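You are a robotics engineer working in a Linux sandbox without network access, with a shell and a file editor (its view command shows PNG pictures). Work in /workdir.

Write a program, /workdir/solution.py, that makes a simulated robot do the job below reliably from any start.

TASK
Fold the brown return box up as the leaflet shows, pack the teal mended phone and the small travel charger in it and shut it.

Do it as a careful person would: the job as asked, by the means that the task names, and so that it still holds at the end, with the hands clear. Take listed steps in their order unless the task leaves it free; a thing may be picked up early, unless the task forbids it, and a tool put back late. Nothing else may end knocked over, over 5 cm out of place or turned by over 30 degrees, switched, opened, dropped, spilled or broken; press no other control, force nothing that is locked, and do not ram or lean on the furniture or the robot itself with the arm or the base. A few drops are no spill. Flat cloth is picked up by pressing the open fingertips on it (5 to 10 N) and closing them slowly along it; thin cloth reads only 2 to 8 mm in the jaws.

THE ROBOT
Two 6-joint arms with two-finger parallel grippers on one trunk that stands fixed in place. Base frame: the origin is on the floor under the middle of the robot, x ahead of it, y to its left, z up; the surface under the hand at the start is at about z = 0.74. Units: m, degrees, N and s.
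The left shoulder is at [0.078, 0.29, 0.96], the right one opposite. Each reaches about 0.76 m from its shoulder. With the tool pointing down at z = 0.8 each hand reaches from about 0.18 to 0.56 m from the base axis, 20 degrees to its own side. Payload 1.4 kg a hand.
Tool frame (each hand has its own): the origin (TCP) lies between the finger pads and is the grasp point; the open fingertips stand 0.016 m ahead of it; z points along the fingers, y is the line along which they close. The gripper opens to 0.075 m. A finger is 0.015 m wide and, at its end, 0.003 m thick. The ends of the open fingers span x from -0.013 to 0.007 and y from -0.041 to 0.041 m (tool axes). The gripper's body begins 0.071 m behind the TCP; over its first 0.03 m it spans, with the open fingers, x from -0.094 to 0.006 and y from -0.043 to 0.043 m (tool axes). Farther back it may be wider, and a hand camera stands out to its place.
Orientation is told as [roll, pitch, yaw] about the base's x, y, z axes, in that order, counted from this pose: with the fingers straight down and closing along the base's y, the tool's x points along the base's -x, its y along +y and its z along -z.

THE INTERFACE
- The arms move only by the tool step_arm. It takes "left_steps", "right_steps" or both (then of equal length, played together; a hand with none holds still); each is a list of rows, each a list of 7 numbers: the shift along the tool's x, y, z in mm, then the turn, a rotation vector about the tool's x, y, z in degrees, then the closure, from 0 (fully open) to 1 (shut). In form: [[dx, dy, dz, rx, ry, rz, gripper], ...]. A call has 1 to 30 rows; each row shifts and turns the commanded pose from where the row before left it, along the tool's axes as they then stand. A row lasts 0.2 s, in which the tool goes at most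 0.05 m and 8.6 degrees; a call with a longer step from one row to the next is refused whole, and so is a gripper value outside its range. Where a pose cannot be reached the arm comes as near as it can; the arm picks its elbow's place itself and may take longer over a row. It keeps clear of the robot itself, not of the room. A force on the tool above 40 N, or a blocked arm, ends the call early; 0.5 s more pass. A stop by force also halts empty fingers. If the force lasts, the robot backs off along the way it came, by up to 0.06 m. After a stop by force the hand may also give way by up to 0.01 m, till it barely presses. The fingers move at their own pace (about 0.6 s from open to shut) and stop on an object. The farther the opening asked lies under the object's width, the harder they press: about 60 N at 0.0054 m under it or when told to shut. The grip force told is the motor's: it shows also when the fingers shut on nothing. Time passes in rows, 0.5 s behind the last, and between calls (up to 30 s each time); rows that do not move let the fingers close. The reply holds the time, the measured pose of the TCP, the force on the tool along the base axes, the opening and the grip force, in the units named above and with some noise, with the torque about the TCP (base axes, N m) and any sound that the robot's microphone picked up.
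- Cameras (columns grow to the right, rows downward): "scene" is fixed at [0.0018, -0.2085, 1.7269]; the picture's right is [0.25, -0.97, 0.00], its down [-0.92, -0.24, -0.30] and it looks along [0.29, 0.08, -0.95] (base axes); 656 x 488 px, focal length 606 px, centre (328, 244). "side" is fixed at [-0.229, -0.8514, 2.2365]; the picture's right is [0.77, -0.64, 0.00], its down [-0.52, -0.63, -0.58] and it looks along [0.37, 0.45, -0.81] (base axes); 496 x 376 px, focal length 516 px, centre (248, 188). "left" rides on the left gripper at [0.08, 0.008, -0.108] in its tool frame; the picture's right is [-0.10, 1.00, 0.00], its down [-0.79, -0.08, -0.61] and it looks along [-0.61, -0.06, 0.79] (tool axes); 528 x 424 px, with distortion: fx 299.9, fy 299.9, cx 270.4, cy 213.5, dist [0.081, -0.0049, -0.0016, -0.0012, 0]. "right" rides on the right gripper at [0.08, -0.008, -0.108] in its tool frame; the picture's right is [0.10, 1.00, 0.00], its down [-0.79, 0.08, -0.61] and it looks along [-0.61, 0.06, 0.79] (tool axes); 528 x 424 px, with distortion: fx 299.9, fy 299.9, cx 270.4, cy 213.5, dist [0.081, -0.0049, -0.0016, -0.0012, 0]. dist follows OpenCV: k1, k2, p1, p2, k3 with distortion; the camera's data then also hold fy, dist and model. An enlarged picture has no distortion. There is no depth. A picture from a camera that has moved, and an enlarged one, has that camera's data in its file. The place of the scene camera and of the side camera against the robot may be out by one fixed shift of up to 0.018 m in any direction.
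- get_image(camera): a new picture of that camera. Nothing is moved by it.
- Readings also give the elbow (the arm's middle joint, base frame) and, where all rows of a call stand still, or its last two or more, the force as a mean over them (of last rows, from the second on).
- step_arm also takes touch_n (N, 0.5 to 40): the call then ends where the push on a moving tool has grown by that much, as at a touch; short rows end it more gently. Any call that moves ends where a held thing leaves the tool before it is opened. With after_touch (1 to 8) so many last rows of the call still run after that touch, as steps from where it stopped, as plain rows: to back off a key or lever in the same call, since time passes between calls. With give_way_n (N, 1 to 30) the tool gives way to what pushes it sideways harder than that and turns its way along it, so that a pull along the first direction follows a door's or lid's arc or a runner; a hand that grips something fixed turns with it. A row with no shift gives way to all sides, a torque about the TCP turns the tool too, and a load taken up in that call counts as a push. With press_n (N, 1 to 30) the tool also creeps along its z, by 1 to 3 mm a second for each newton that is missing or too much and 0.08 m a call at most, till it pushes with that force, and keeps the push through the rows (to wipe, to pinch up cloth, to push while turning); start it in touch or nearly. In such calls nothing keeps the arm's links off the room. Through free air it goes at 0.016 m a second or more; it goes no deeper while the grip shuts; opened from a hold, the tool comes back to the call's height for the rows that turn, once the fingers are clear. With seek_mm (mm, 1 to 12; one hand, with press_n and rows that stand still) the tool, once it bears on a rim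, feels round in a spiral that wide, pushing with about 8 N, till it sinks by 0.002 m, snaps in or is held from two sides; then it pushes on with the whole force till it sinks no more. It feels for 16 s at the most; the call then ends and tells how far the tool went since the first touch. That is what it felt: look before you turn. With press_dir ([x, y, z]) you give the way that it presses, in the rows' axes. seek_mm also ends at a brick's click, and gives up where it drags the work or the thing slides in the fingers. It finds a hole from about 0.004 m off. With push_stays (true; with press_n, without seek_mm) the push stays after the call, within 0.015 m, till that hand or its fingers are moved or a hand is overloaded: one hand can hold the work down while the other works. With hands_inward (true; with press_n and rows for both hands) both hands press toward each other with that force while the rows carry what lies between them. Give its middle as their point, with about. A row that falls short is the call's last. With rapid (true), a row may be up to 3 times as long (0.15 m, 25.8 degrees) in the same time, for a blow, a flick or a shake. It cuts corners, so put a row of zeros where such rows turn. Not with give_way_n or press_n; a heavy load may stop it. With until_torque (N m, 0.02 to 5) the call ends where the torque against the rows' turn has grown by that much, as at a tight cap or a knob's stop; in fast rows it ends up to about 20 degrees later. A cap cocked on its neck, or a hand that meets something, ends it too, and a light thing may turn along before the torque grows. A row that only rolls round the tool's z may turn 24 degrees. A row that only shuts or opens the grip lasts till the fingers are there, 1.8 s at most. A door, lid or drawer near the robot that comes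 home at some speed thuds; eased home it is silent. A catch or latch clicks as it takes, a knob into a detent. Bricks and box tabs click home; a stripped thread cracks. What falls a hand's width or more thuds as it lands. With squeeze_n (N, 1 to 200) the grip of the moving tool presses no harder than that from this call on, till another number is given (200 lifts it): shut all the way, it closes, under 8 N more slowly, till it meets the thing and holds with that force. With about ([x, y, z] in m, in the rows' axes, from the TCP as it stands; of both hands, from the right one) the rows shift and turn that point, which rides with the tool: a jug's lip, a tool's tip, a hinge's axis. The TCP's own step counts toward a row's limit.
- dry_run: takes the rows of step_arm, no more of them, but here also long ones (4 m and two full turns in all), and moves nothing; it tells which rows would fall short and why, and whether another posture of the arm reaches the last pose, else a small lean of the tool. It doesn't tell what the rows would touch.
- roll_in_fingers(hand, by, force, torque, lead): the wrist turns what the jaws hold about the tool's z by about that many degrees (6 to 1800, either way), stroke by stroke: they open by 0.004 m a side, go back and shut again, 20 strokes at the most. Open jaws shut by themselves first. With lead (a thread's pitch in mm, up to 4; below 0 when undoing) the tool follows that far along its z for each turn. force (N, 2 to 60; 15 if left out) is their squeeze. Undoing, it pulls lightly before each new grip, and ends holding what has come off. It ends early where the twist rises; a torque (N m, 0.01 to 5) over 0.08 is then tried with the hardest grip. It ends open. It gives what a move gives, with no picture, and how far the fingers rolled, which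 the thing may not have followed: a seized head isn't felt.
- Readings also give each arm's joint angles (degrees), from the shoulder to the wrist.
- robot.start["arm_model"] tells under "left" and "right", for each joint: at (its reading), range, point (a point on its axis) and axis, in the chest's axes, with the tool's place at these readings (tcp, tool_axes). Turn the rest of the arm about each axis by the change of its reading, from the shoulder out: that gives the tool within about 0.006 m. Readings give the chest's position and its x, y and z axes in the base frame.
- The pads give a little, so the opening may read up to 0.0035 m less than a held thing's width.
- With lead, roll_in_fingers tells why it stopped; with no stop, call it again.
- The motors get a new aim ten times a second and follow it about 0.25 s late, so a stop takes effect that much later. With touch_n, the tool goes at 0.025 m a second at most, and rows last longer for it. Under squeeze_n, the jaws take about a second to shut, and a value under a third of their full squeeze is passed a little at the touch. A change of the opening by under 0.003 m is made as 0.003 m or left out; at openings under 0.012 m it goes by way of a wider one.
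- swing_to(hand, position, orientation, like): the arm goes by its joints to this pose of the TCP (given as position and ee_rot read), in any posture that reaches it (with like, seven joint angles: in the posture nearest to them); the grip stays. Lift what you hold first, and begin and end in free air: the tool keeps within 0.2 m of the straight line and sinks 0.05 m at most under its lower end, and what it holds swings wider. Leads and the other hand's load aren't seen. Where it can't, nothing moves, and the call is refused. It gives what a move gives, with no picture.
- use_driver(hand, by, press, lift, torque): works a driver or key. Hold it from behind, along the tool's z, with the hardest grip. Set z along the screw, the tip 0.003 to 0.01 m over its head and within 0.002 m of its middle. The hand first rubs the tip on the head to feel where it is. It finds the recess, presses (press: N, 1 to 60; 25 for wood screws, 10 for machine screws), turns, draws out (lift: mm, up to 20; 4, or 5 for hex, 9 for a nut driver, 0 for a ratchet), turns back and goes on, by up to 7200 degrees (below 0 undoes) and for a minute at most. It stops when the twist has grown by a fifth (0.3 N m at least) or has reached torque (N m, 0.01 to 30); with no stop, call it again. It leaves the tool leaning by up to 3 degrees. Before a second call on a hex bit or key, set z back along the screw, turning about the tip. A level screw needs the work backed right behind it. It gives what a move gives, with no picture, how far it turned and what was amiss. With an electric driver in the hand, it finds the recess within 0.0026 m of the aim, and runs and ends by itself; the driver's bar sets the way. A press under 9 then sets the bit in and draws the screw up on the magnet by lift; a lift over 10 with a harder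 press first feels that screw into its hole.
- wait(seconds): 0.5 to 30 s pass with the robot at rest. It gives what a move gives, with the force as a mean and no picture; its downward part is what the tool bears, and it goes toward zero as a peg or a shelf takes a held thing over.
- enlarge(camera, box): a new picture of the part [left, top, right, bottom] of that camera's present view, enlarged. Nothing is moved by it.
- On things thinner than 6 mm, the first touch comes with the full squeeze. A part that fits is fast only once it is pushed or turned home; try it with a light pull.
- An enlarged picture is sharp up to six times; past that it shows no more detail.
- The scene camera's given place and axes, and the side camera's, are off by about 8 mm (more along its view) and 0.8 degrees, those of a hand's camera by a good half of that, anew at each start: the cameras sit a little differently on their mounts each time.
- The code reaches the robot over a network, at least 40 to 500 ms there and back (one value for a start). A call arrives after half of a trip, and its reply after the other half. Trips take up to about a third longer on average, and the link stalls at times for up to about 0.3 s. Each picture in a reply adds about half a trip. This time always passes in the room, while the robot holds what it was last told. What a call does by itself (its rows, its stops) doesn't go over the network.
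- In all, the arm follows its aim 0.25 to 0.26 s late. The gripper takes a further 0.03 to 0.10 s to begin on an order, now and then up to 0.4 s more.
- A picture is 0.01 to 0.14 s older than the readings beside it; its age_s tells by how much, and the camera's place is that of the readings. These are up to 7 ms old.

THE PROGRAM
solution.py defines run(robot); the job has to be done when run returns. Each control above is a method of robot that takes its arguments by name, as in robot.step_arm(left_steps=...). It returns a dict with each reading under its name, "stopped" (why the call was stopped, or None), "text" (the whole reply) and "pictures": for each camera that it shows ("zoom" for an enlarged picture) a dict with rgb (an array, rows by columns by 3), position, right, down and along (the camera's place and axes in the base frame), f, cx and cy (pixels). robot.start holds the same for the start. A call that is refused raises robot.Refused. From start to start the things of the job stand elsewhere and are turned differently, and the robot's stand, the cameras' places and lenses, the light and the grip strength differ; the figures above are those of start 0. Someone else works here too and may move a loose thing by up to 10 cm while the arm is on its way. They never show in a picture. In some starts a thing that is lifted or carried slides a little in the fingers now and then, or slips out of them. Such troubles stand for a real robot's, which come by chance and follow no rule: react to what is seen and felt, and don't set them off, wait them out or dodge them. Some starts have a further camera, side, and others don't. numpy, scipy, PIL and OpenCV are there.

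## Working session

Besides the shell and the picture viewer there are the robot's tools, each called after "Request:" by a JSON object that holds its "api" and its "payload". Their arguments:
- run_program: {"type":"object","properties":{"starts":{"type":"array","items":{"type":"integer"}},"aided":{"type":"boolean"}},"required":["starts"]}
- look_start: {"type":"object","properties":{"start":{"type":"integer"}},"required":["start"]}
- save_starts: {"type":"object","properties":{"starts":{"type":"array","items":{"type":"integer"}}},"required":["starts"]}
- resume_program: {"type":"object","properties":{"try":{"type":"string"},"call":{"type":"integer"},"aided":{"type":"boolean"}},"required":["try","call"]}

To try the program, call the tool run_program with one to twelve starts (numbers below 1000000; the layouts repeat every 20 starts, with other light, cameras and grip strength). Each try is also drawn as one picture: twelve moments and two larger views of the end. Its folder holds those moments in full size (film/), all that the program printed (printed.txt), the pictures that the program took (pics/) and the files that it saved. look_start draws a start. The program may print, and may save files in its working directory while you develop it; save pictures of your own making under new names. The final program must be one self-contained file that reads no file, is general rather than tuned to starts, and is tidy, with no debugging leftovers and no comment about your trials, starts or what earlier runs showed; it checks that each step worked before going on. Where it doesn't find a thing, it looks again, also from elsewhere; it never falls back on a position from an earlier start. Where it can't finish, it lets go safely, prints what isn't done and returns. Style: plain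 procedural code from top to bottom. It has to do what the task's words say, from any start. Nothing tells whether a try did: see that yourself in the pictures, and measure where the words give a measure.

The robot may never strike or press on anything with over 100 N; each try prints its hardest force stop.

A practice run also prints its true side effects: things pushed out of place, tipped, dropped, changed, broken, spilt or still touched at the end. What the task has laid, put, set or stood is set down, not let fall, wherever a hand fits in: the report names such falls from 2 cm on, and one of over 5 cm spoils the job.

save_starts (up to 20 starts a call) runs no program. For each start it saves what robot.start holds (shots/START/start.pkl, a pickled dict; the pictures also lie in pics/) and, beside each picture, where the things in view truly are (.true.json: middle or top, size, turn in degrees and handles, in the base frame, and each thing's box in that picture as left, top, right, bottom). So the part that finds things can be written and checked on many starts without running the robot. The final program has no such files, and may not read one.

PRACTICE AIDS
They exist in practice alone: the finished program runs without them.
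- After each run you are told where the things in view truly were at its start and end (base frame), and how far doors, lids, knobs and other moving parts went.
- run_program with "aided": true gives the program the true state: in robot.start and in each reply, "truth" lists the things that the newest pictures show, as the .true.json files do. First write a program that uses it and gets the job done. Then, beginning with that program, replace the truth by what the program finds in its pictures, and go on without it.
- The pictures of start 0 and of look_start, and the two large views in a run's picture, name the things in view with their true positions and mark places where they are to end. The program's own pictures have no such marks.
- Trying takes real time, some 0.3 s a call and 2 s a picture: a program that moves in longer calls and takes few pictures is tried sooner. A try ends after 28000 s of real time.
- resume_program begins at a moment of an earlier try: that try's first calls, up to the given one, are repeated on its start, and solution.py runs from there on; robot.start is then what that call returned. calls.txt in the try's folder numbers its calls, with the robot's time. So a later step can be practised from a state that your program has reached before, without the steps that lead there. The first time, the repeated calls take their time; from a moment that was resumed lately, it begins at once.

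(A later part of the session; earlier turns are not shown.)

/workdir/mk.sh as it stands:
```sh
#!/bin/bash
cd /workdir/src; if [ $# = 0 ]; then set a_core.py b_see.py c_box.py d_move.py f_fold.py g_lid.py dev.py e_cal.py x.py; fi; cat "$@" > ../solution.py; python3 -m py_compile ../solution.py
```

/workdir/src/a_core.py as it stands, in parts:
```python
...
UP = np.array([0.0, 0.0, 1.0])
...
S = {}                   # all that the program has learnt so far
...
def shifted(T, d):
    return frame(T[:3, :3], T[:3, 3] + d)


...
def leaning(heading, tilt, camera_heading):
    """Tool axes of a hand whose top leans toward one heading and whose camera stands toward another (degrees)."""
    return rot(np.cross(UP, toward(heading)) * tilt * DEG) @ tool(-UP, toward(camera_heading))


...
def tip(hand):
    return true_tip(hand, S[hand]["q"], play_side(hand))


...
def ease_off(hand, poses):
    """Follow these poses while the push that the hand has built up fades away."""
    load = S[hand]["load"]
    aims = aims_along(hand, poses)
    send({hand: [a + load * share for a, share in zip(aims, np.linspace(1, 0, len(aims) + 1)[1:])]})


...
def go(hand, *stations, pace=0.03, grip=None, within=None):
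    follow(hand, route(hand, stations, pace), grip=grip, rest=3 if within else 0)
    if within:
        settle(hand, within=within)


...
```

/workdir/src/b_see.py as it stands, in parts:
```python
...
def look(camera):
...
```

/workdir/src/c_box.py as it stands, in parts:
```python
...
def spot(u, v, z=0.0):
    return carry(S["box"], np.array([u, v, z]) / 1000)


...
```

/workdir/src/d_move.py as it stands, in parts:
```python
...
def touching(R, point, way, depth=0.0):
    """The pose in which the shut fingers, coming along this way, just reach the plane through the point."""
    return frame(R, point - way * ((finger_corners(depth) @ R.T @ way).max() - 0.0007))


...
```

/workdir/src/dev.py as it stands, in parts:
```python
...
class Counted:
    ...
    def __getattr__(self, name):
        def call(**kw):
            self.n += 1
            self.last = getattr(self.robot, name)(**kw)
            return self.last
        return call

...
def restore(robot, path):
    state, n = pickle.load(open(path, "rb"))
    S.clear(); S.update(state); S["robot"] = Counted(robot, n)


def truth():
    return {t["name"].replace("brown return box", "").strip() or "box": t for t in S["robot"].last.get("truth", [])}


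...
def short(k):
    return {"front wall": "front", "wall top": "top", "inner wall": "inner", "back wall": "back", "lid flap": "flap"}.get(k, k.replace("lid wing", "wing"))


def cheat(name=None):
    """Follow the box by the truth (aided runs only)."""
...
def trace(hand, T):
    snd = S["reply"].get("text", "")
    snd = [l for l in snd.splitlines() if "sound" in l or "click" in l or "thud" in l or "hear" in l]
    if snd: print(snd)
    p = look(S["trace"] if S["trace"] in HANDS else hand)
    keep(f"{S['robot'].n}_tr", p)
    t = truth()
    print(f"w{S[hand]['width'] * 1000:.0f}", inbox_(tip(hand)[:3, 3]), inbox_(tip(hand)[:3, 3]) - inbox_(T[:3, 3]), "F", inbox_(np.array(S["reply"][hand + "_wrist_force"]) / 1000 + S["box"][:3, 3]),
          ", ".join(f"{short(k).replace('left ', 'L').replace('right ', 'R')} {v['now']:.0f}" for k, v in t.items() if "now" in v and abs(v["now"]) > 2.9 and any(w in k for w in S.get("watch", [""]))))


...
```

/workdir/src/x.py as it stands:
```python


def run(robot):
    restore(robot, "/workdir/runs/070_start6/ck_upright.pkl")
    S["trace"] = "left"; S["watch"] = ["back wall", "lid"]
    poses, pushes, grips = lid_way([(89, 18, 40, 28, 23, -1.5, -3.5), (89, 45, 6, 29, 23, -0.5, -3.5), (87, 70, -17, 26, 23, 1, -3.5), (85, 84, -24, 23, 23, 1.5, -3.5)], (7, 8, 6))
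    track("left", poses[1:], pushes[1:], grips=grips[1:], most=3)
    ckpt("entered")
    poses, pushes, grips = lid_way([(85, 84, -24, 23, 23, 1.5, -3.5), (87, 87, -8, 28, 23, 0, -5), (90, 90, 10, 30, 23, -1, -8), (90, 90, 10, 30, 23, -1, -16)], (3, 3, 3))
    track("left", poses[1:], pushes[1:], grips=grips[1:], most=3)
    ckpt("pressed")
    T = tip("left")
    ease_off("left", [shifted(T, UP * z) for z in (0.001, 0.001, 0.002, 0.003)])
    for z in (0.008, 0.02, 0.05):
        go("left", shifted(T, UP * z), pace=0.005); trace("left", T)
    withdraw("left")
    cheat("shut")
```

View /workdir/w/m.png

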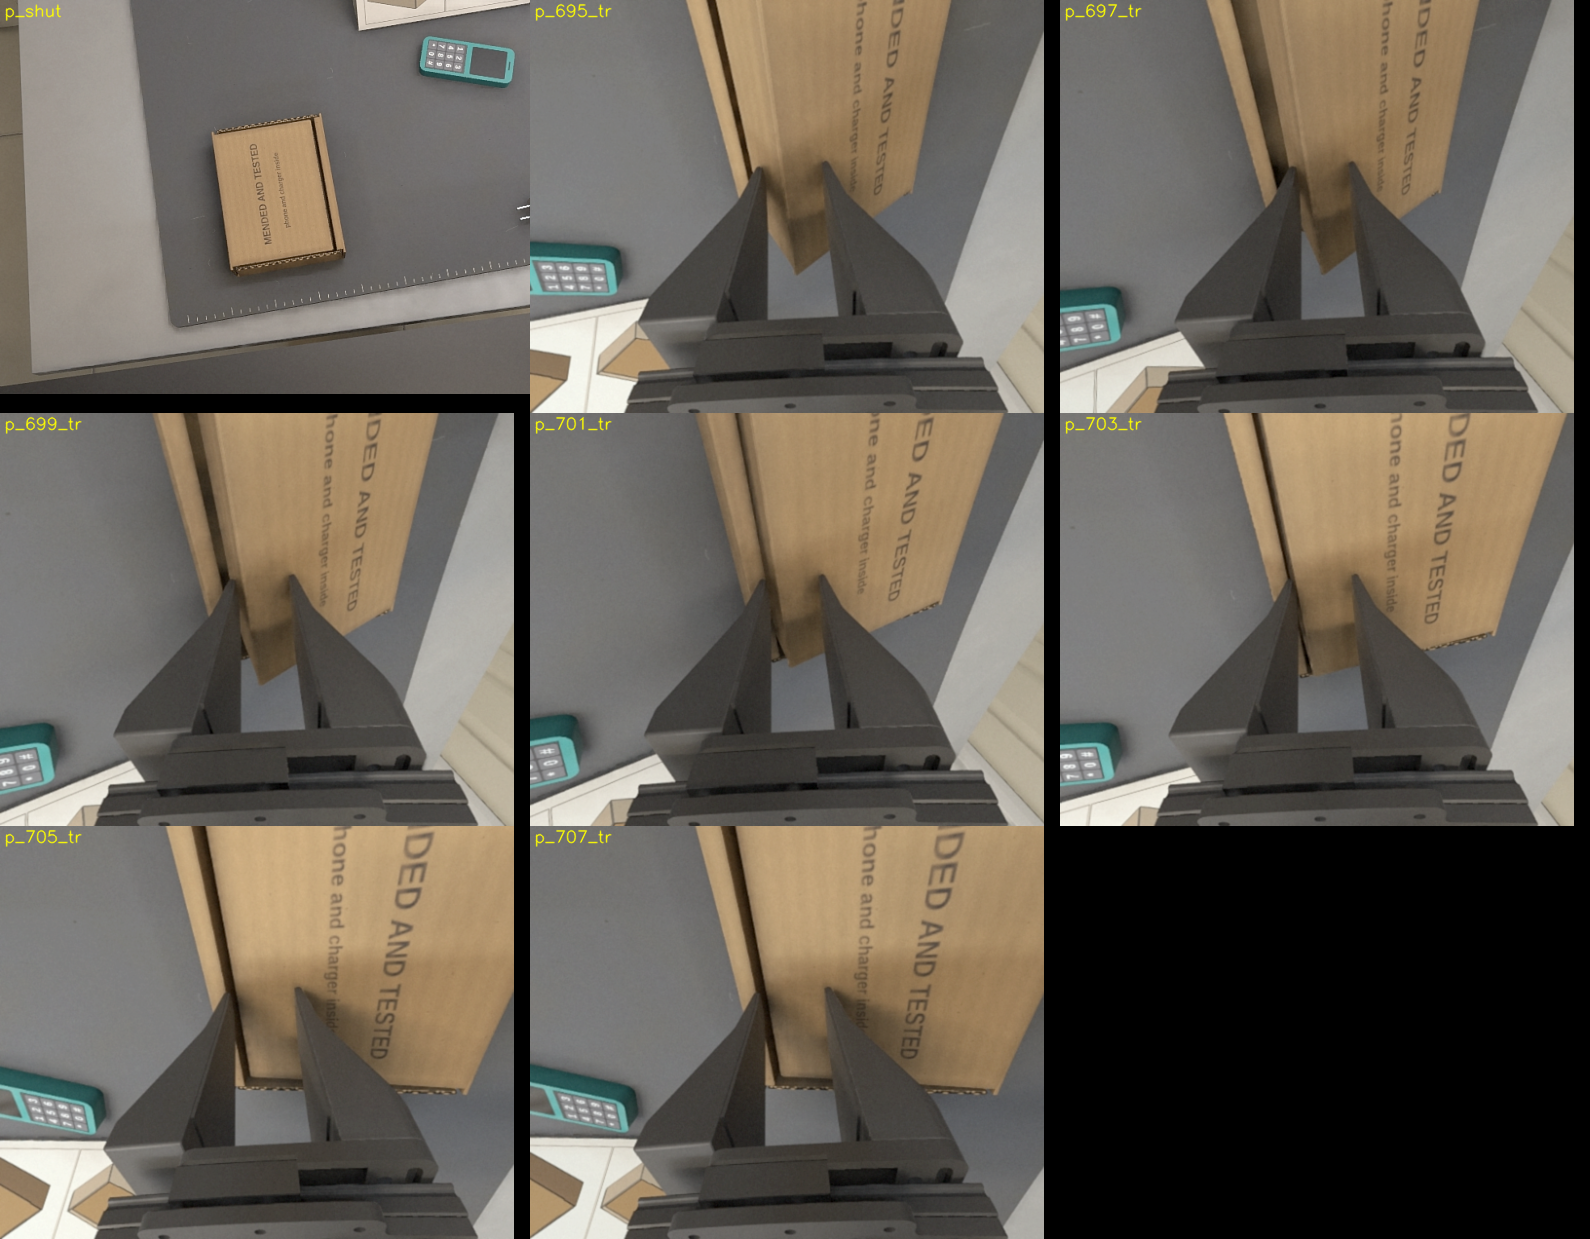

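```bash
cd /workdir && python3 - <<'EOF'
p='/workdir/src/dev.py'; s=open(p).read()
s=s.replace('''            return self.last
        return call''','''            for l in self.last["text"].splitlines():
                if "heard" in l: print("   >>", self.n, l)
            return self.last
        return call''')
s=s.replace('''    snd = S["reply"].get("text", "")
    snd = [l for l in snd.splitlines() if "sound" in l or "click" in l or "thud" in l or "hear" in l]
    if snd: print(snd)
''','')
open(p,'w').write(s)
p='/workdir/src/x.py'; s=open(p).read()
s=s.replace('S["trace"] = "left"','S["trace"] = "left"')+'''    for i in range(4):
        p = look("scene"); S["robot"].enlarge(camera="scene", box=[60, 200, 260, 350])
        print({short(k): v["now"] for k, v in truth().items() if "now" in v})
        S["robot"].wait(seconds=30)
'''
open(p,'w').write(s)
EOF
./mk.sh
```

```text
(no output)
```

Request:
{"api": "resume_program", "payload": {"try": "070_start6", "call": 687, "aided": true}}

```text
start 6: the program ran to its end; ended at 1137 s after 42 calls; force stops 0; side effects: none; picture: runs/073_start6/film.png
truly, at the start (base frame, m): brown return box middle [0.405, 0.143, 0.747], turned -92.0 degrees; teal mended phone middle [0.484, -0.181, 0.754], turned -107.0 degrees; brown return box inside top [0.407, 0.143, 0.749], turned -92.0 degrees; small travel charger middle [0.29, -0.237, 0.757], turned 96.0 degrees; brown return box left front ear middle [0.327, 0.247, 0.747], turned to -0.0 degrees (shut 90.0, open 0.0); brown return box left side middle [0.409, 0.244, 0.747], turned to -0.0 degrees (shut 90.0, open 0.0); brown return box inner wall middle [0.278, 0.148, 0.747], turned to 0.0 degrees (shut 90.0, open 0.0); brown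 return box left back ear middle [0.489, 0.241, 0.747], turned to 0.0 degrees (shut 90.0, open 0.0); brown return box wall top middle [0.301, 0.147, 0.747], turned to 0.0 degrees (shut 90.0, open 0.0); brown return box front wall middle [0.324, 0.146, 0.747], turned to -0.0 degrees (shut 90.0, open 0.0)
truly, at the end (base frame, m): brown return box middle [0.348, 0.064, 0.747], turned 4.0 degrees; teal mended phone middle [0.484, -0.181, 0.754], turned -107.0 degrees; brown return box inside top [0.348, 0.066, 0.749], turned 4.0 degrees; small travel charger middle [0.29, -0.237, 0.757], turned 96.0 degrees; brown return box back wall middle [0.344, 0.126, 0.767], turned to 86.8 degrees (shut 90.0, open 0.0)
truly, parts that move: brown return box left front ear turns from 90 (shut) to 0 (open) degrees: -0 at the start, -0 to -0 on the way, -0 at the end; brown return box left side turns from 90 (shut) to 0 (open) degrees: -0 at the start, -0 to 89.7 on the way, 89.7 at the end; brown return box inner wall turns from 90 (shut) to 0 (open) degrees: 0 at the start, 0 to 89.4 on the way, 89.4 at the end; brown return box left back ear turns from 90 (shut) to 0 (open) degrees: 0 at the start, 0 to 0 on the way, 0 at the end; brown return box wall top turns from 90 (shut) to 0 (open) degrees: 0 at the start, 0 to 89.6 on the way, 89.6 at the end; brown return box front wall turns from 90 (shut) to 0 (open) degrees: -0 at the start, -0 to 89.3 on the way, 89.2 at the end; brown return box lid flap turns from 90 (shut) to 0 (open) degrees: 95.5 at the start, 85 to 107.8 on the way, 85.5 at the end; brown return box lid turns from 90 (shut) to 0 (open) degrees: 15 at the start, 15 to 94.8 on the way, 93.8 at the end
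w27 [ 19.7   4.4 122.2] [-0.3 -3.  -4.1] F [-1.8  0.9  2.1] flap 96, lid 29, Rwing 84, Lwing 85, back 91
w27 [ 19.1 -10.6 109.4] [-0.9 -1.2 -3.3] F [-2.   2.2  0.4] flap 98, lid 39, Rwing 84, Lwing 85, back 91
w27 [ 19.1 -20.   99.5] [-0.9  0.2 -0. ] F [-1.6  1.4  1.4] flap 97, lid 47, Rwing 84, Lwing 85, back 91
w27 [ 19.1 -27.2  86.5] [-0.9  0.   0. ] F [-2.8  1.5  0.8] flap 98, lid 56, Rwing 86, Lwing 86, back 91
w24 [ 18.7 -30.6  72.3] [-1.3  1.7 -0.3] F [-3.2  2.6  0.7] flap 108, lid 67, Rwing 86, Lwing 86, back 90
w24 [ 20.6 -34.9  58.7] [ 0.6 -0.7 -4.4] F [-4.6  2.4  1.4] flap 105, lid 74, Rwing 87, Lwing 87, back 91
w24 [ 37.4 -42.3  44.3] [17.4 -7.3 -9.1] F [-4.1  3.5  2.8] flap 95, lid 83, Rwing 87, Lwing 87, back 91
== ckpt entered call 701 t=997.0
w27 [ 16.9 -25.2  40.2] [-3.1 15.8 -8.1] F [ 1.4 -0.3  2.9] flap 89, lid 90, Rwing 87, Lwing 87, back 87
w30 [ 15.1 -31.3  35.7] [-4.9 13.4 -7.7] F [ 1.3 -0.1  3.9] flap 85, lid 95, Rwing 87, back 89, Lwing 87
w30 [ 15.1 -31.5  35.6] [-4.9 13.1 -7.8] F [ 1.6  1.1 10.6] flap 85, lid 95, Rwing 87, back 89, Lwing 87
== ckpt pressed call 707 t=1001.4
w30 [ 13.7 -29.9  39.7] [-1.4  1.6  4.1] F [-0.5  0.7 -0.4] flap 85, lid 94, Rwing 87, back 87, Lwing 87
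w30 [ 14.9 -30.2  52.2] [-0.2  1.3 16.6] F [-0.3 -0.6 -1.9] flap 86, lid 94, Rwing 87, back 87, Lwing 87
w30 [ 14.4 -30.9  82.3] [-0.7  0.6 46.6] F [-0.4  0.1 -0.4] lid 94, flap 86, Rwing 87, back 87, Lwing 87
shut box [0.348, 0.064, 0.747] 4.0 tilt 0 | back 87, Rback ear 89 
{'back': 86.8, 'right back ear': 89.2}
{'back': 86.8, 'right back ear': 89.2}
{'back': 86.8, 'right back ear': 89.2}
{'back': 86.8, 'right back ear': 89.2}
```

```bash
cd /workdir && cat > src/x.py <<'EOF'


def state(label):
    p = look("left"); t = truth(); look("right"); t = {**truth(), **t}
    print(label, {short(k): v["now"] for k, v in t.items() if "now" in v and ("lid" in k or "back wall" in k)})


def run(robot):
    restore(robot, "/workdir/runs/073_start6/ck_entered.pkl")
    S["trace"] = None
    state("in")
    T = tip("left")
    ease_off("left", [shifted(T, UP * z) for z in (0.001, 0.002, 0.003, 0.004)])
    state("eased")
    for z in (0.008, 0.015, 0.03):
        go("left", shifted(T, UP * z), pace=0.005); state(z)
    cheat("x")
    for z in (52, 48, 45, 42, 39, 36):
        R = leaning(90, 20, 180)
        go("left", touching(R, spot(0, -38, 62), -UP), grip=1.0)
        go("left", touching(R, spot(0, -38, z), -UP), pace=0.005, within=0.002); state(f"at {z} F {S['reply']['left_wrist_force']}")
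        go("left", touching(R, spot(0, -38, 62), -UP), pace=0.005); state("    off")
EOF
./mk.sh
```

```text
(no output)
```

Request:
{"api": "resume_program", "payload": {"try": "073_start6", "call": 701, "aided": true}}

```text
start 6: the program ran to its end; ended at 1053 s after 75 calls; force stops 0; side effects: none; picture: runs/074_start6/film.png
truly, at the start (base frame, m): brown return box middle [0.405, 0.143, 0.747], turned -92.0 degrees; teal mended phone middle [0.484, -0.181, 0.754], turned -107.0 degrees; brown return box inside top [0.407, 0.143, 0.749], turned -92.0 degrees; small travel charger middle [0.29, -0.237, 0.757], turned 96.0 degrees; brown return box left front ear middle [0.327, 0.247, 0.747], turned to -0.0 degrees (shut 90.0, open 0.0); brown return box left side middle [0.409, 0.244, 0.747], turned to -0.0 degrees (shut 90.0, open 0.0); brown return box inner wall middle [0.278, 0.148, 0.747], turned to 0.0 degrees (shut 90.0, open 0.0); brown return box left back ear middle [0.489, 0.241, 0.747], turned to 0.0 degrees (shut 90.0, open 0.0); brown return box wall top middle [0.301, 0.147, 0.747], turned to 0.0 degrees (shut 90.0, open 0.0); brown return box front wall middle [0.324, 0.146, 0.747], turned to -0.0 degrees (shut 90.0, open 0.0)
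truly, at the end (base frame, m): brown return box middle [0.369, 0.052, 0.747], turned 6.0 degrees; teal mended phone middle [0.484, -0.181, 0.754], turned -107.0 degrees; brown return box inside top [0.369, 0.054, 0.749], turned 6.0 degrees; small travel charger middle [0.29, -0.237, 0.757], turned 96.0 degrees; brown return box wall top middle [0.375, -0.006, 0.787], turned to 89.5 degrees (shut 90.0, open 0.0); brown return box inner wall middle [0.375, -0.002, 0.767], turned to 89.4 degrees (shut 90.0, open 0.0); brown return box front wall middle [0.376, -0.009, 0.767], turned to 89.2 degrees (shut 90.0, open 0.0); brown return box left side middle [0.288, 0.044, 0.767], turned to 89.2 degrees (shut 90.0, open 0.0); brown return box right side middle [0.451, 0.06, 0.767], turned to 89.2 degrees (shut 90.0, open 0.0); brown return box lid middle [0.361, 0.135, 0.833], turned to 46.6 degrees (shut 90.0, open 0.0); brown return box lid flap middle [0.363, 0.116, 0.889], turned to 84.1 degrees (shut 90.0, open 0.0); brown return box left back ear middle [0.304, 0.105, 0.767], turned to 88.7 degrees (shut 90.0, open 0.0); brown return box right back ear middle [0.423, 0.117, 0.767], turned to 88.7 degrees (shut 90.0, open 0.0); brown return box back wall middle [0.362, 0.127, 0.762], turned to 47.8 degrees (shut 90.0, open 0.0); brown return box left lid wing middle [0.285, 0.113, 0.834], turned to 85.4 degrees (shut 90.0, open 0.0); brown return box right lid wing middle [0.44, 0.129, 0.834], turned to 84.5 degrees (shut 90.0, open 0.0)
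truly, parts that move: brown return box left front ear turns from 90 (shut) to 0 (open) degrees: -0 at the start, -0 to -0 on the way, -0 at the end; brown return box left side turns from 90 (shut) to 0 (open) degrees: -0 at the start, -0 to 89.2 on the way, 89.2 at the end; brown return box inner wall turns from 90 (shut) to 0 (open) degrees: 0 at the start, 0 to 89.4 on the way, 89.4 at the end; brown return box left back ear turns from 90 (shut) to 0 (open) degrees: 0 at the start, 0 to 88.7 on the way, 88.7 at the end; brown return box wall top turns from 90 (shut) to 0 (open) degrees: 0 at the start, 0 to 89.5 on the way, 89.5 at the end; brown return box front wall turns from 90 (shut) to 0 (open) degrees: -0 at the start, -0 to 89.2 on the way, 89.2 at the end; brown return box lid flap turns from 90 (shut) to 0 (open) degrees: 95.5 at the start, 84.1 to 107.8 on the way, 84.1 at the end; brown return box lid turns from 90 (shut) to 0 (open) degrees: 15 at the start, 15 to 84.9 on the way, 46.6 at the end
in {'flap': 95.0, 'lid': 83.3, 'left wing': 86.9, 'back': 90.6, 'right wing': 86.9}
eased {'flap': 94.9, 'lid': 83.5, 'left wing': 86.9, 'back': 90.6}
0.008 {'flap': 94.9, 'lid': 83.6, 'right wing': 86.9, 'left wing': 86.9, 'back': 90.6}
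0.015 {'flap': 93.2, 'lid': 84.8, 'right wing': 86.9, 'left wing': 86.9, 'back': 89.2}
0.03 {'right wing': 84.5, 'back': 50.4, 'lid': 47.7, 'flap': 84.3, 'left wing': 85.4}
x box [0.371, 0.051, 0.747] 6.0 tilt 0 | top 90, front 89, inner 89, Rside 89, Rback ear 89, Rwing 84, Lside 89, back 50, lid 48, flap 84, Lwing 85 
at 52 F [1.2, -1.5, -0.8] {'lid': 46.6, 'back': 47.8, 'flap': 84.1, 'right wing': 84.5, 'left wing': 85.4}
    off {'lid': 46.6, 'flap': 84.1, 'back': 47.8, 'left wing': 85.4, 'right wing': 84.5}
at 48 F [1.0, -0.9, -0.8] {'lid': 46.6, 'back': 47.8, 'flap': 84.1, 'right wing': 84.5, 'left wing': 85.4}
    off {'lid': 46.6, 'flap': 84.1, 'back': 47.8, 'left wing': 85.4, 'right wing': 84.5}
at 45 F [0.9, -0.2, -1.1] {'back': 47.8, 'lid': 46.6, 'flap': 84.1, 'right wing': 84.5, 'left wing': 85.4}
    off {'lid': 46.6, 'flap': 84.1, 'back': 47.8, 'left wing': 85.4, 'right wing': 84.5}
at 42 F [-0.9, 0.1, -1.7] {'back': 47.8, 'lid': 46.6, 'flap': 84.1, 'left wing': 85.4, 'right wing': 84.5}
    off {'lid': 46.6, 'flap': 84.1, 'back': 47.8, 'left wing': 85.4, 'right wing': 84.5}
at 39 F [0.2, -0.2, -1.6] {'back': 47.8, 'lid': 46.6, 'flap': 84.1, 'right wing': 84.5, 'left wing': 85.4}
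    off {'lid': 46.6, 'flap': 84.1, 'back': 47.8, 'right wing': 84.5, 'left wing': 85.4}
at 36 F [-1.0, 1.3, 0.3] {'back': 47.8, 'lid': 46.6, 'flap': 84.1, 'right wing': 84.5, 'left wing': 85.4}
    off {'lid': 46.6, 'flap': 84.1, 'back': 47.8, 'left wing': 85.4, 'right wing': 84.5}
```

```bash
cd /workdir && ls && wc -l src/*.py && cat mk.sh && cat src/a_core.py
```

```text
__pycache__
mk.sh
pics
runs
shots
solution.py
src
start0
w
  367 src/a_core.py
  352 src/b_see.py
   39 src/c_box.py
  100 src/d_move.py
  110 src/dev.py
   40 src/e_cal.py
  328 src/f_fold.py
  102 src/g_lid.py
   22 src/x.py
 1460 total
#!/bin/bash
cd /workdir/src; if [ $# = 0 ]; then set a_core.py b_see.py c_box.py d_move.py f_fold.py g_lid.py dev.py e_cal.py x.py; fi; cat "$@" > ../solution.py; python3 -m py_compile ../solution.py
import re

import cv2
import numpy as np
from scipy.optimize import least_squares
from scipy.spatial.transform import Rotation

HANDS = ("left", "right")
DEG = np.pi / 180
UP = np.array([0.0, 0.0, 1.0])
BOARD_Z = 0.746          # the top of the work board; the calibration ties both arms to this plane
CARD = 0.0028            # thickness of the card

S = {}                   # all that the program has learnt so far


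class GiveUp(Exception):
    pass


# ---------------------------------------------------------------- poses

def rx(a):
    c, s = np.cos(a), np.sin(a)
    return np.array([[1, 0, 0], [0, c, -s], [0, s, c]])


def ry(a):
    c, s = np.cos(a), np.sin(a)
    return np.array([[c, 0, s], [0, 1, 0], [-s, 0, c]])


def rz(a):
    c, s = np.cos(a), np.sin(a)
    return np.array([[c, -s, 0], [s, c, 0], [0, 0, 1]])


def rot(v):
    return cv2.Rodrigues(np.asarray(v, float))[0]


def rotvec(R):
    return Rotation.from_matrix(R).as_rotvec()


def frame(R=np.eye(3), p=(0, 0, 0)):
    T = np.eye(4)
    T[:3, :3] = R
    T[:3, 3] = p
    return T


def inv(T):
    return frame(T[:3, :3].T, -T[:3, :3].T @ T[:3, 3])


def nudge(x):
    return frame(rot(x[3:]), x[:3])


def carry(T, X):
    return np.asarray(X) @ T[:3, :3].T + T[:3, 3]


def shifted(T, d):
    return frame(T[:3, :3], T[:3, 3] + d)


def unit(v):
    return np.asarray(v, float) / np.linalg.norm(v)


def norm(v):
    return float(np.linalg.norm(v))


def wrap(a):
    return (a + np.pi) % (2 * np.pi) - np.pi


def yaw_of(T):
    return np.arctan2(T[1, 0], T[0, 0])


def between(A, B, t):
    return frame(A[:3, :3] @ rot(t * rotvec(A[:3, :3].T @ B[:3, :3])), A[:3, 3] + t * (B[:3, 3] - A[:3, 3]))


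def tool(fingers, camera_side):
    """Tool axes with the fingers along one direction and the hand camera toward another."""
    z = unit(fingers)
    x = unit(np.asarray(camera_side, float) - z * (z @ camera_side))
    return np.stack([x, np.cross(z, x), z], 1)


def toward(heading):
    return np.array([np.cos(heading * DEG), np.sin(heading * DEG), 0.0])


def leaning(heading, tilt, camera_heading):
    """Tool axes of a hand whose top leans toward one heading and whose camera stands toward another (degrees)."""
    return rot(np.cross(UP, toward(heading)) * tilt * DEG) @ tool(-UP, toward(camera_heading))


# ---------------------------------------------------------------- the arms

ARM_FOOT = {"left": np.array([0.06, 0.3, 0.96]), "right": np.array([0.06, -0.3, 0.96])}
SHOULDER, UPPER_ARM, FOREARM, FOREARM_BEND, WRIST = 0.02, 0.264, 0.2522, 13.76 * DEG, 0.074
TCP = np.array([0.044, 0, 0.1663])                       # from the wrist's middle, tool axes
TIP = frame(p=(0, 0, 0.016))                             # the fingertips, from the TCP
POINT_DOWN = np.diag([-1.0, 1.0, -1.0])
LOWEST = np.array([-120, -30, 22, -86, -84, -115]) * DEG
HIGHEST = np.array([120, 110, 165, 86, 84, 115]) * DEG
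STIFFNESS = np.array([80, 80, 80, 10, 10, 10.0])         # N m / rad
FRICTION = np.array([0.31, 0.3, 0.5, 0.51, 0.58, 0.6]) * DEG             # how far a joint trails its aim,
FRICTION_BY_LOAD = np.array([0, 0.083, 0.043, 0.32, 0.75, 0]) * DEG      # and how much farther for each N m of weight
WEIGHTS = np.array([14.7, 9.8, 4.9, 8.8])                # N, at the elbow, the wrist's two joints and the hand
BACKLASH = np.array([0.18, 0.07, 0.05, 0.0, 0.07, 0.1]) * DEG


def links(hand, q):
    """Shoulder, elbow, the wrist's two joints and the TCP's pose at the joint angles q."""
    A = rz(q[0])
    shoulder = ARM_FOOT[hand] + A[:, 0] * SHOULDER
    elbow = shoulder + A @ ry(q[1])[:, 2] * UPPER_ARM
    pitch = elbow + A @ ry(q[1] + q[2] - FOREARM_BEND)[:, 2] * FOREARM
    B = A @ ry(q[1] + q[2] + q[3])
    wrist = pitch + B[:, 2] * WRIST
    R = B @ rx(q[4]) @ rz(q[5])
    return shoulder, elbow, pitch, wrist, frame(R, wrist + R @ TCP)


def forward(hand, q):
    return links(hand, q)[4]


def inverse(hand, T):
    W = T[:3, 3] - T[:3, :3] @ TCP - ARM_FOOT[hand]
    turn = np.arctan2(W[1], W[0])
    W, R = rz(-turn) @ W, rz(-turn) @ T[:3, :3]
    pitch = np.arctan2(R[0, 2], R[2, 2]) % (2 * np.pi)
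    M = ry(-pitch) @ R
    x, z = W[0] - SHOULDER - WRIST * np.sin(pitch), W[2] - WRIST * np.cos(pitch)
    bend = np.arccos(np.clip((x * x + z * z - UPPER_ARM ** 2 - FOREARM ** 2) / (2 * UPPER_ARM * FOREARM), -1, 1))
    lift = np.arctan2(x, z) - np.arctan2(FOREARM * np.sin(bend), UPPER_ARM + FOREARM * np.cos(bend))
    bend += FOREARM_BEND
    return np.array([turn, lift, bend, pitch - lift - bend, np.arctan2(-M[1, 2], M[2, 2]), np.arctan2(-M[0, 1], M[0, 0])])


def foot_error(hand, fix):
    foot = frame(p=ARM_FOOT[hand])
    return foot @ nudge(fix[6:12]) @ inv(foot)


def true_tip(hand, q, side=0.0, fix=None):
    """Where the fingertips truly are at these motor angles; side tells where each joint sits in its play."""
    fix = S[hand]["fix"] if fix is None else fix
    return foot_error(hand, fix) @ forward(hand, q + fix[:6] - BACKLASH * side) @ TIP


def joints_for(hand, T):
    fix = S[hand]["fix"]
    return inverse(hand, inv(foot_error(hand, fix)) @ T @ inv(TIP)) - fix[:6]


def slack(hand, T):
    """How far, in degrees, the nearest joint stays from its end at this pose."""
    q = joints_for(hand, T)
    return min((q - LOWEST).min(), (HIGHEST - q).min()) / DEG


def play_side(hand):
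    return np.tanh((S[hand]["aim"] - S[hand]["q"]) / (0.2 * DEG))


def tip(hand):
    return true_tip(hand, S[hand]["q"], play_side(hand))


def give(hand, q, force, point=None):
    """How far the soft joints give when the hand pushes with this force at this point (the fingertips if None)."""
    T = true_tip(hand, q)
    own = np.zeros(3) if point is None else carry(inv(T), point)
    return np.array([carry(true_tip(hand, q + e * 1e-5), own) - carry(T, own) for e in np.eye(6)]) @ force / 1e-5 / STIFFNESS


def friction(hand, q):
    def energy(q):
        _, elbow, pitch, wrist, T = links(hand, q)
        return WEIGHTS @ (elbow[2], pitch[2], wrist[2], carry(T, (-0.04, 0, -0.1))[2])

    return FRICTION + FRICTION_BY_LOAD * np.abs(np.array([energy(q + e * 1e-4) for e in np.eye(6)]) - energy(q)) / 1e-4


def read_pose(reply, hand):
    R = Rotation.from_euler("xyz", reply[hand + "_ee_rot"], degrees=True).as_matrix() @ POINT_DOWN
    return frame(R, reply[hand + "_position"])


def note(reply):
    S["reply"] = reply
    for hand in HANDS:
        S[hand]["q"] = inverse(hand, read_pose(reply, hand))
        S[hand]["width"] = reply[hand + "_width"]


def swing(hand, T):
    """A free move to an absolute pose, after which the arm's aim is known exactly."""
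    q = joints_for(hand, T)
    pose = forward(hand, q)
    angles = Rotation.from_matrix(pose[:3, :3] @ POINT_DOWN).as_euler("xyz", degrees=True)
    note(S["robot"].swing_to(hand=hand, position=pose[:3, 3].tolist(), orientation=angles.tolist()))
    S[hand].update(aim=q, goal=T, astray=False, load=np.zeros(6))


def rows_between(hand, a, b, parts, grip):
    poses = [forward(hand, q) for q in np.linspace(a, b, parts + 1)]
    steps = [inv(A) @ B for A, B in zip(poses, poses[1:])]
    return [[*(D[:3, 3] * 1000).tolist(), *(rotvec(D[:3, :3]) / DEG).tolist(), float(grip)] for D in steps]


def short_rows(text):
    """The numbers of the rows that a reply names as out of reach."""
    return [int(n) for rows in re.findall(r"(?:fall short|as far as the arm can): row ([\d, ]+)", text) for n in rows.split(",")]


def send(aims, grips=None, **options):
    """Play lists of joint aims, one row each, or more where a row would be too long."""
    count = max(len(a) for a in aims.values())
    done = 0
    while done < count:
        rows, owner = {hand: [] for hand in aims}, []
        for i in range(done, count):
            ends = {hand: a[min(i, len(a) - 1)] for hand, a in aims.items()}
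            steps = [inv(forward(hand, S[hand]["aim"])) @ forward(hand, q) for hand, q in ends.items()]
            parts = int(max(max(norm(D[:3, 3]) / 0.045, norm(rotvec(D[:3, :3])) / (7.8 * DEG)) for D in steps)) + 1
            if owner and len(owner) + parts > 30:
                break
            for hand, q in ends.items():
                if grips and hand in grips:
                    S[hand]["grip"] = grips[hand][min(i, len(grips[hand]) - 1)]
                rows[hand] += rows_between(hand, S[hand]["aim"], q, parts, S[hand]["grip"])
                S[hand]["aim"] = q
            owner += [i] * parts
        reply = S["robot"].step_arm(**{hand + "_steps": r for hand, r in rows.items()}, **options)
        note(reply)
        done = owner[-1] + 1
        if reply["stopped"]:
            print("STOP", reply["stopped"])
            for hand in aims:
                S[hand].update(aim=S[hand]["q"], astray=True)
            if "left the tool" not in reply["stopped"]:
                raise GiveUp(reply["stopped"])
            done = owner[min(int(re.search(r"row (\d+)", reply["stopped"])[1]), len(owner)) - 1]
        if short_rows(reply["text"]):
            print("SHORT", [l for l in reply["text"].splitlines() if "reach" in l])
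            for hand in aims:
                S[hand].update(aim=S[hand]["q"], astray=True)
            raise GiveUp("a hand could not get to its place")


def aims_along(hand, poses, pushes=None):
    """Joint aims that lead the soft, rubbing joints through these poses; pushes lists (force, point) pairs for each."""
    arm = S[hand]
    side = np.clip((arm["aim"] - arm["q"] - arm["load"]) / friction(hand, arm["q"]), -1, 1)
    last, aims = arm["q"], []
    for i, T in enumerate(poses):
        q = joints_for(hand, T)
        arm["load"] = sum((give(hand, q, *p) for p in (pushes[i] if pushes else ())), np.zeros(6))
        side = np.clip(side + (q - last) / (0.12 * DEG), -1, 1)
        aims.append(np.clip(q + (friction(hand, q) + BACKLASH) * side + arm["load"], LOWEST - DEG, HIGHEST + DEG))
        last = q
    arm["goal"] = poses[-1]
    return aims


def line(A, B, pace=0.02):
    turn = norm(rotvec(A[:3, :3].T @ B[:3, :3]))
    n = int(max(norm(B[:3, 3] - A[:3, 3]) / pace, turn / (7 * DEG))) + 1
    return [between(A, B, (i + 1) / n) for i in range(n)]


def route(hand, stations, pace=0.02):
    poses, last = [], tip(hand)
    for T in stations:
        poses += line(last, T, pace)
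        last = T
    return poses


def follow(hand, poses, pushes=None, grip=None, rest=0, **options):
    aims = aims_along(hand, poses, pushes)
    send({hand: aims + aims[-1:] * rest}, None if grip is None else {hand: np.atleast_1d(grip)}, **options)


def track(hand, poses, pushes, piece=3, most=7.0, grips=None, behind=1.0):
    """Follow a path against a load: after every few rows, what the joints lag behind is added to their aims.
    Where the fingertips are farther behind than is allowed, the path waits for them."""
    arm = S[hand]
    aims, extra = aims_along(hand, poses, pushes), np.zeros(6)
    limit = np.abs([give(hand, arm["q"], most * e) for e in np.eye(3)]).max(0) + 0.5 * DEG
    for i in range(0, len(poses), piece):
        part = aims[i:i + piece]
        T = poses[i + len(part) - 1]
        for gain in (0.7, 1, 1, 1, 1):
            send({hand: [a + extra for a in part]}, None if grips is None else {hand: grips[i:i + piece][-len(part):]})
            extra = np.clip(extra + gain * (joints_for(hand, T) + BACKLASH * play_side(hand) - arm["q"]), -limit, limit)
            if S.get("trace"): trace(hand, T)
            if norm(tip(hand)[:3, 3] - T[:3, 3]) < behind:
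                break
            part = part[-1:]
    arm["load"] = arm["load"] + extra


def ease_off(hand, poses):
    """Follow these poses while the push that the hand has built up fades away."""
    load = S[hand]["load"]
    aims = aims_along(hand, poses)
    send({hand: [a + load * share for a, share in zip(aims, np.linspace(1, 0, len(aims) + 1)[1:])]})


def settle(hand, T=None, within=0.0012, tries=3):
    """Correct the aim until the fingertips rest at T."""
    arm = S[hand]
    T = arm["goal"] = arm["goal"] if T is None else T
    for _ in range(tries):
        if norm(tip(hand)[:3, 3] - T[:3, 3]) < within:
            return True
        if norm(tip(hand)[:3, 3] - T[:3, 3]) > 0.014:
            raise GiveUp(f"something is in the way of the {hand} hand")
        error = joints_for(hand, T) + BACKLASH * play_side(hand) - arm["q"]
        lead = (arm["aim"] - arm["q"] - arm["load"]) * np.sign(error)
        lead = np.sign(error) * np.maximum(lead, 0.75 * friction(hand, arm["q"]))
        off = np.abs(error) > np.array([0.06, 0.07, 0.08, 0.15, 0.15, 0.5]) * DEG
        rest = 0.5 * (arm["aim"] - arm["q"] - arm["load"])
        send({hand: [arm["q"] + arm["load"] + np.where(off, lead + error, rest)]})
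    return norm(tip(hand)[:3, 3] - T[:3, 3]) < within


def go(hand, *stations, pace=0.03, grip=None, within=None):
    follow(hand, route(hand, stations, pace), grip=grip, rest=3 if within else 0)
    if within:
        settle(hand, within=within)


def push(hand, force, rows=3):
    """Push with the fingertips from where they are."""
    arm = S[hand]
    load = give(hand, arm["q"], force)
    aim = arm["q"] + load + friction(hand, arm["q"]) * np.clip(load / (0.5 * DEG), -1, 1)
    arm["load"] = load
    send({hand: list(np.linspace(arm["aim"], aim, rows + 1)[1:])})


def set_grip(hand, closure, rows=3, **options):
    send({hand: [S[hand]["aim"]] * rows}, {hand: [closure]}, **options)


def begin(robot):
    S.clear()
    S["robot"] = robot
    for hand in HANDS:
        S[hand] = dict(fix=FIX_GUESS.copy(), grip=0.0, load=np.zeros(6), views=[], apexes=[])
    note(robot.start)
    for hand in HANDS:
        S[hand]["aim"] = S[hand]["q"]
        S[hand]["mount"] = inv(read_pose(robot.start, hand) @ TIP) @ camera_frame(robot.start["pictures"][hand])
```

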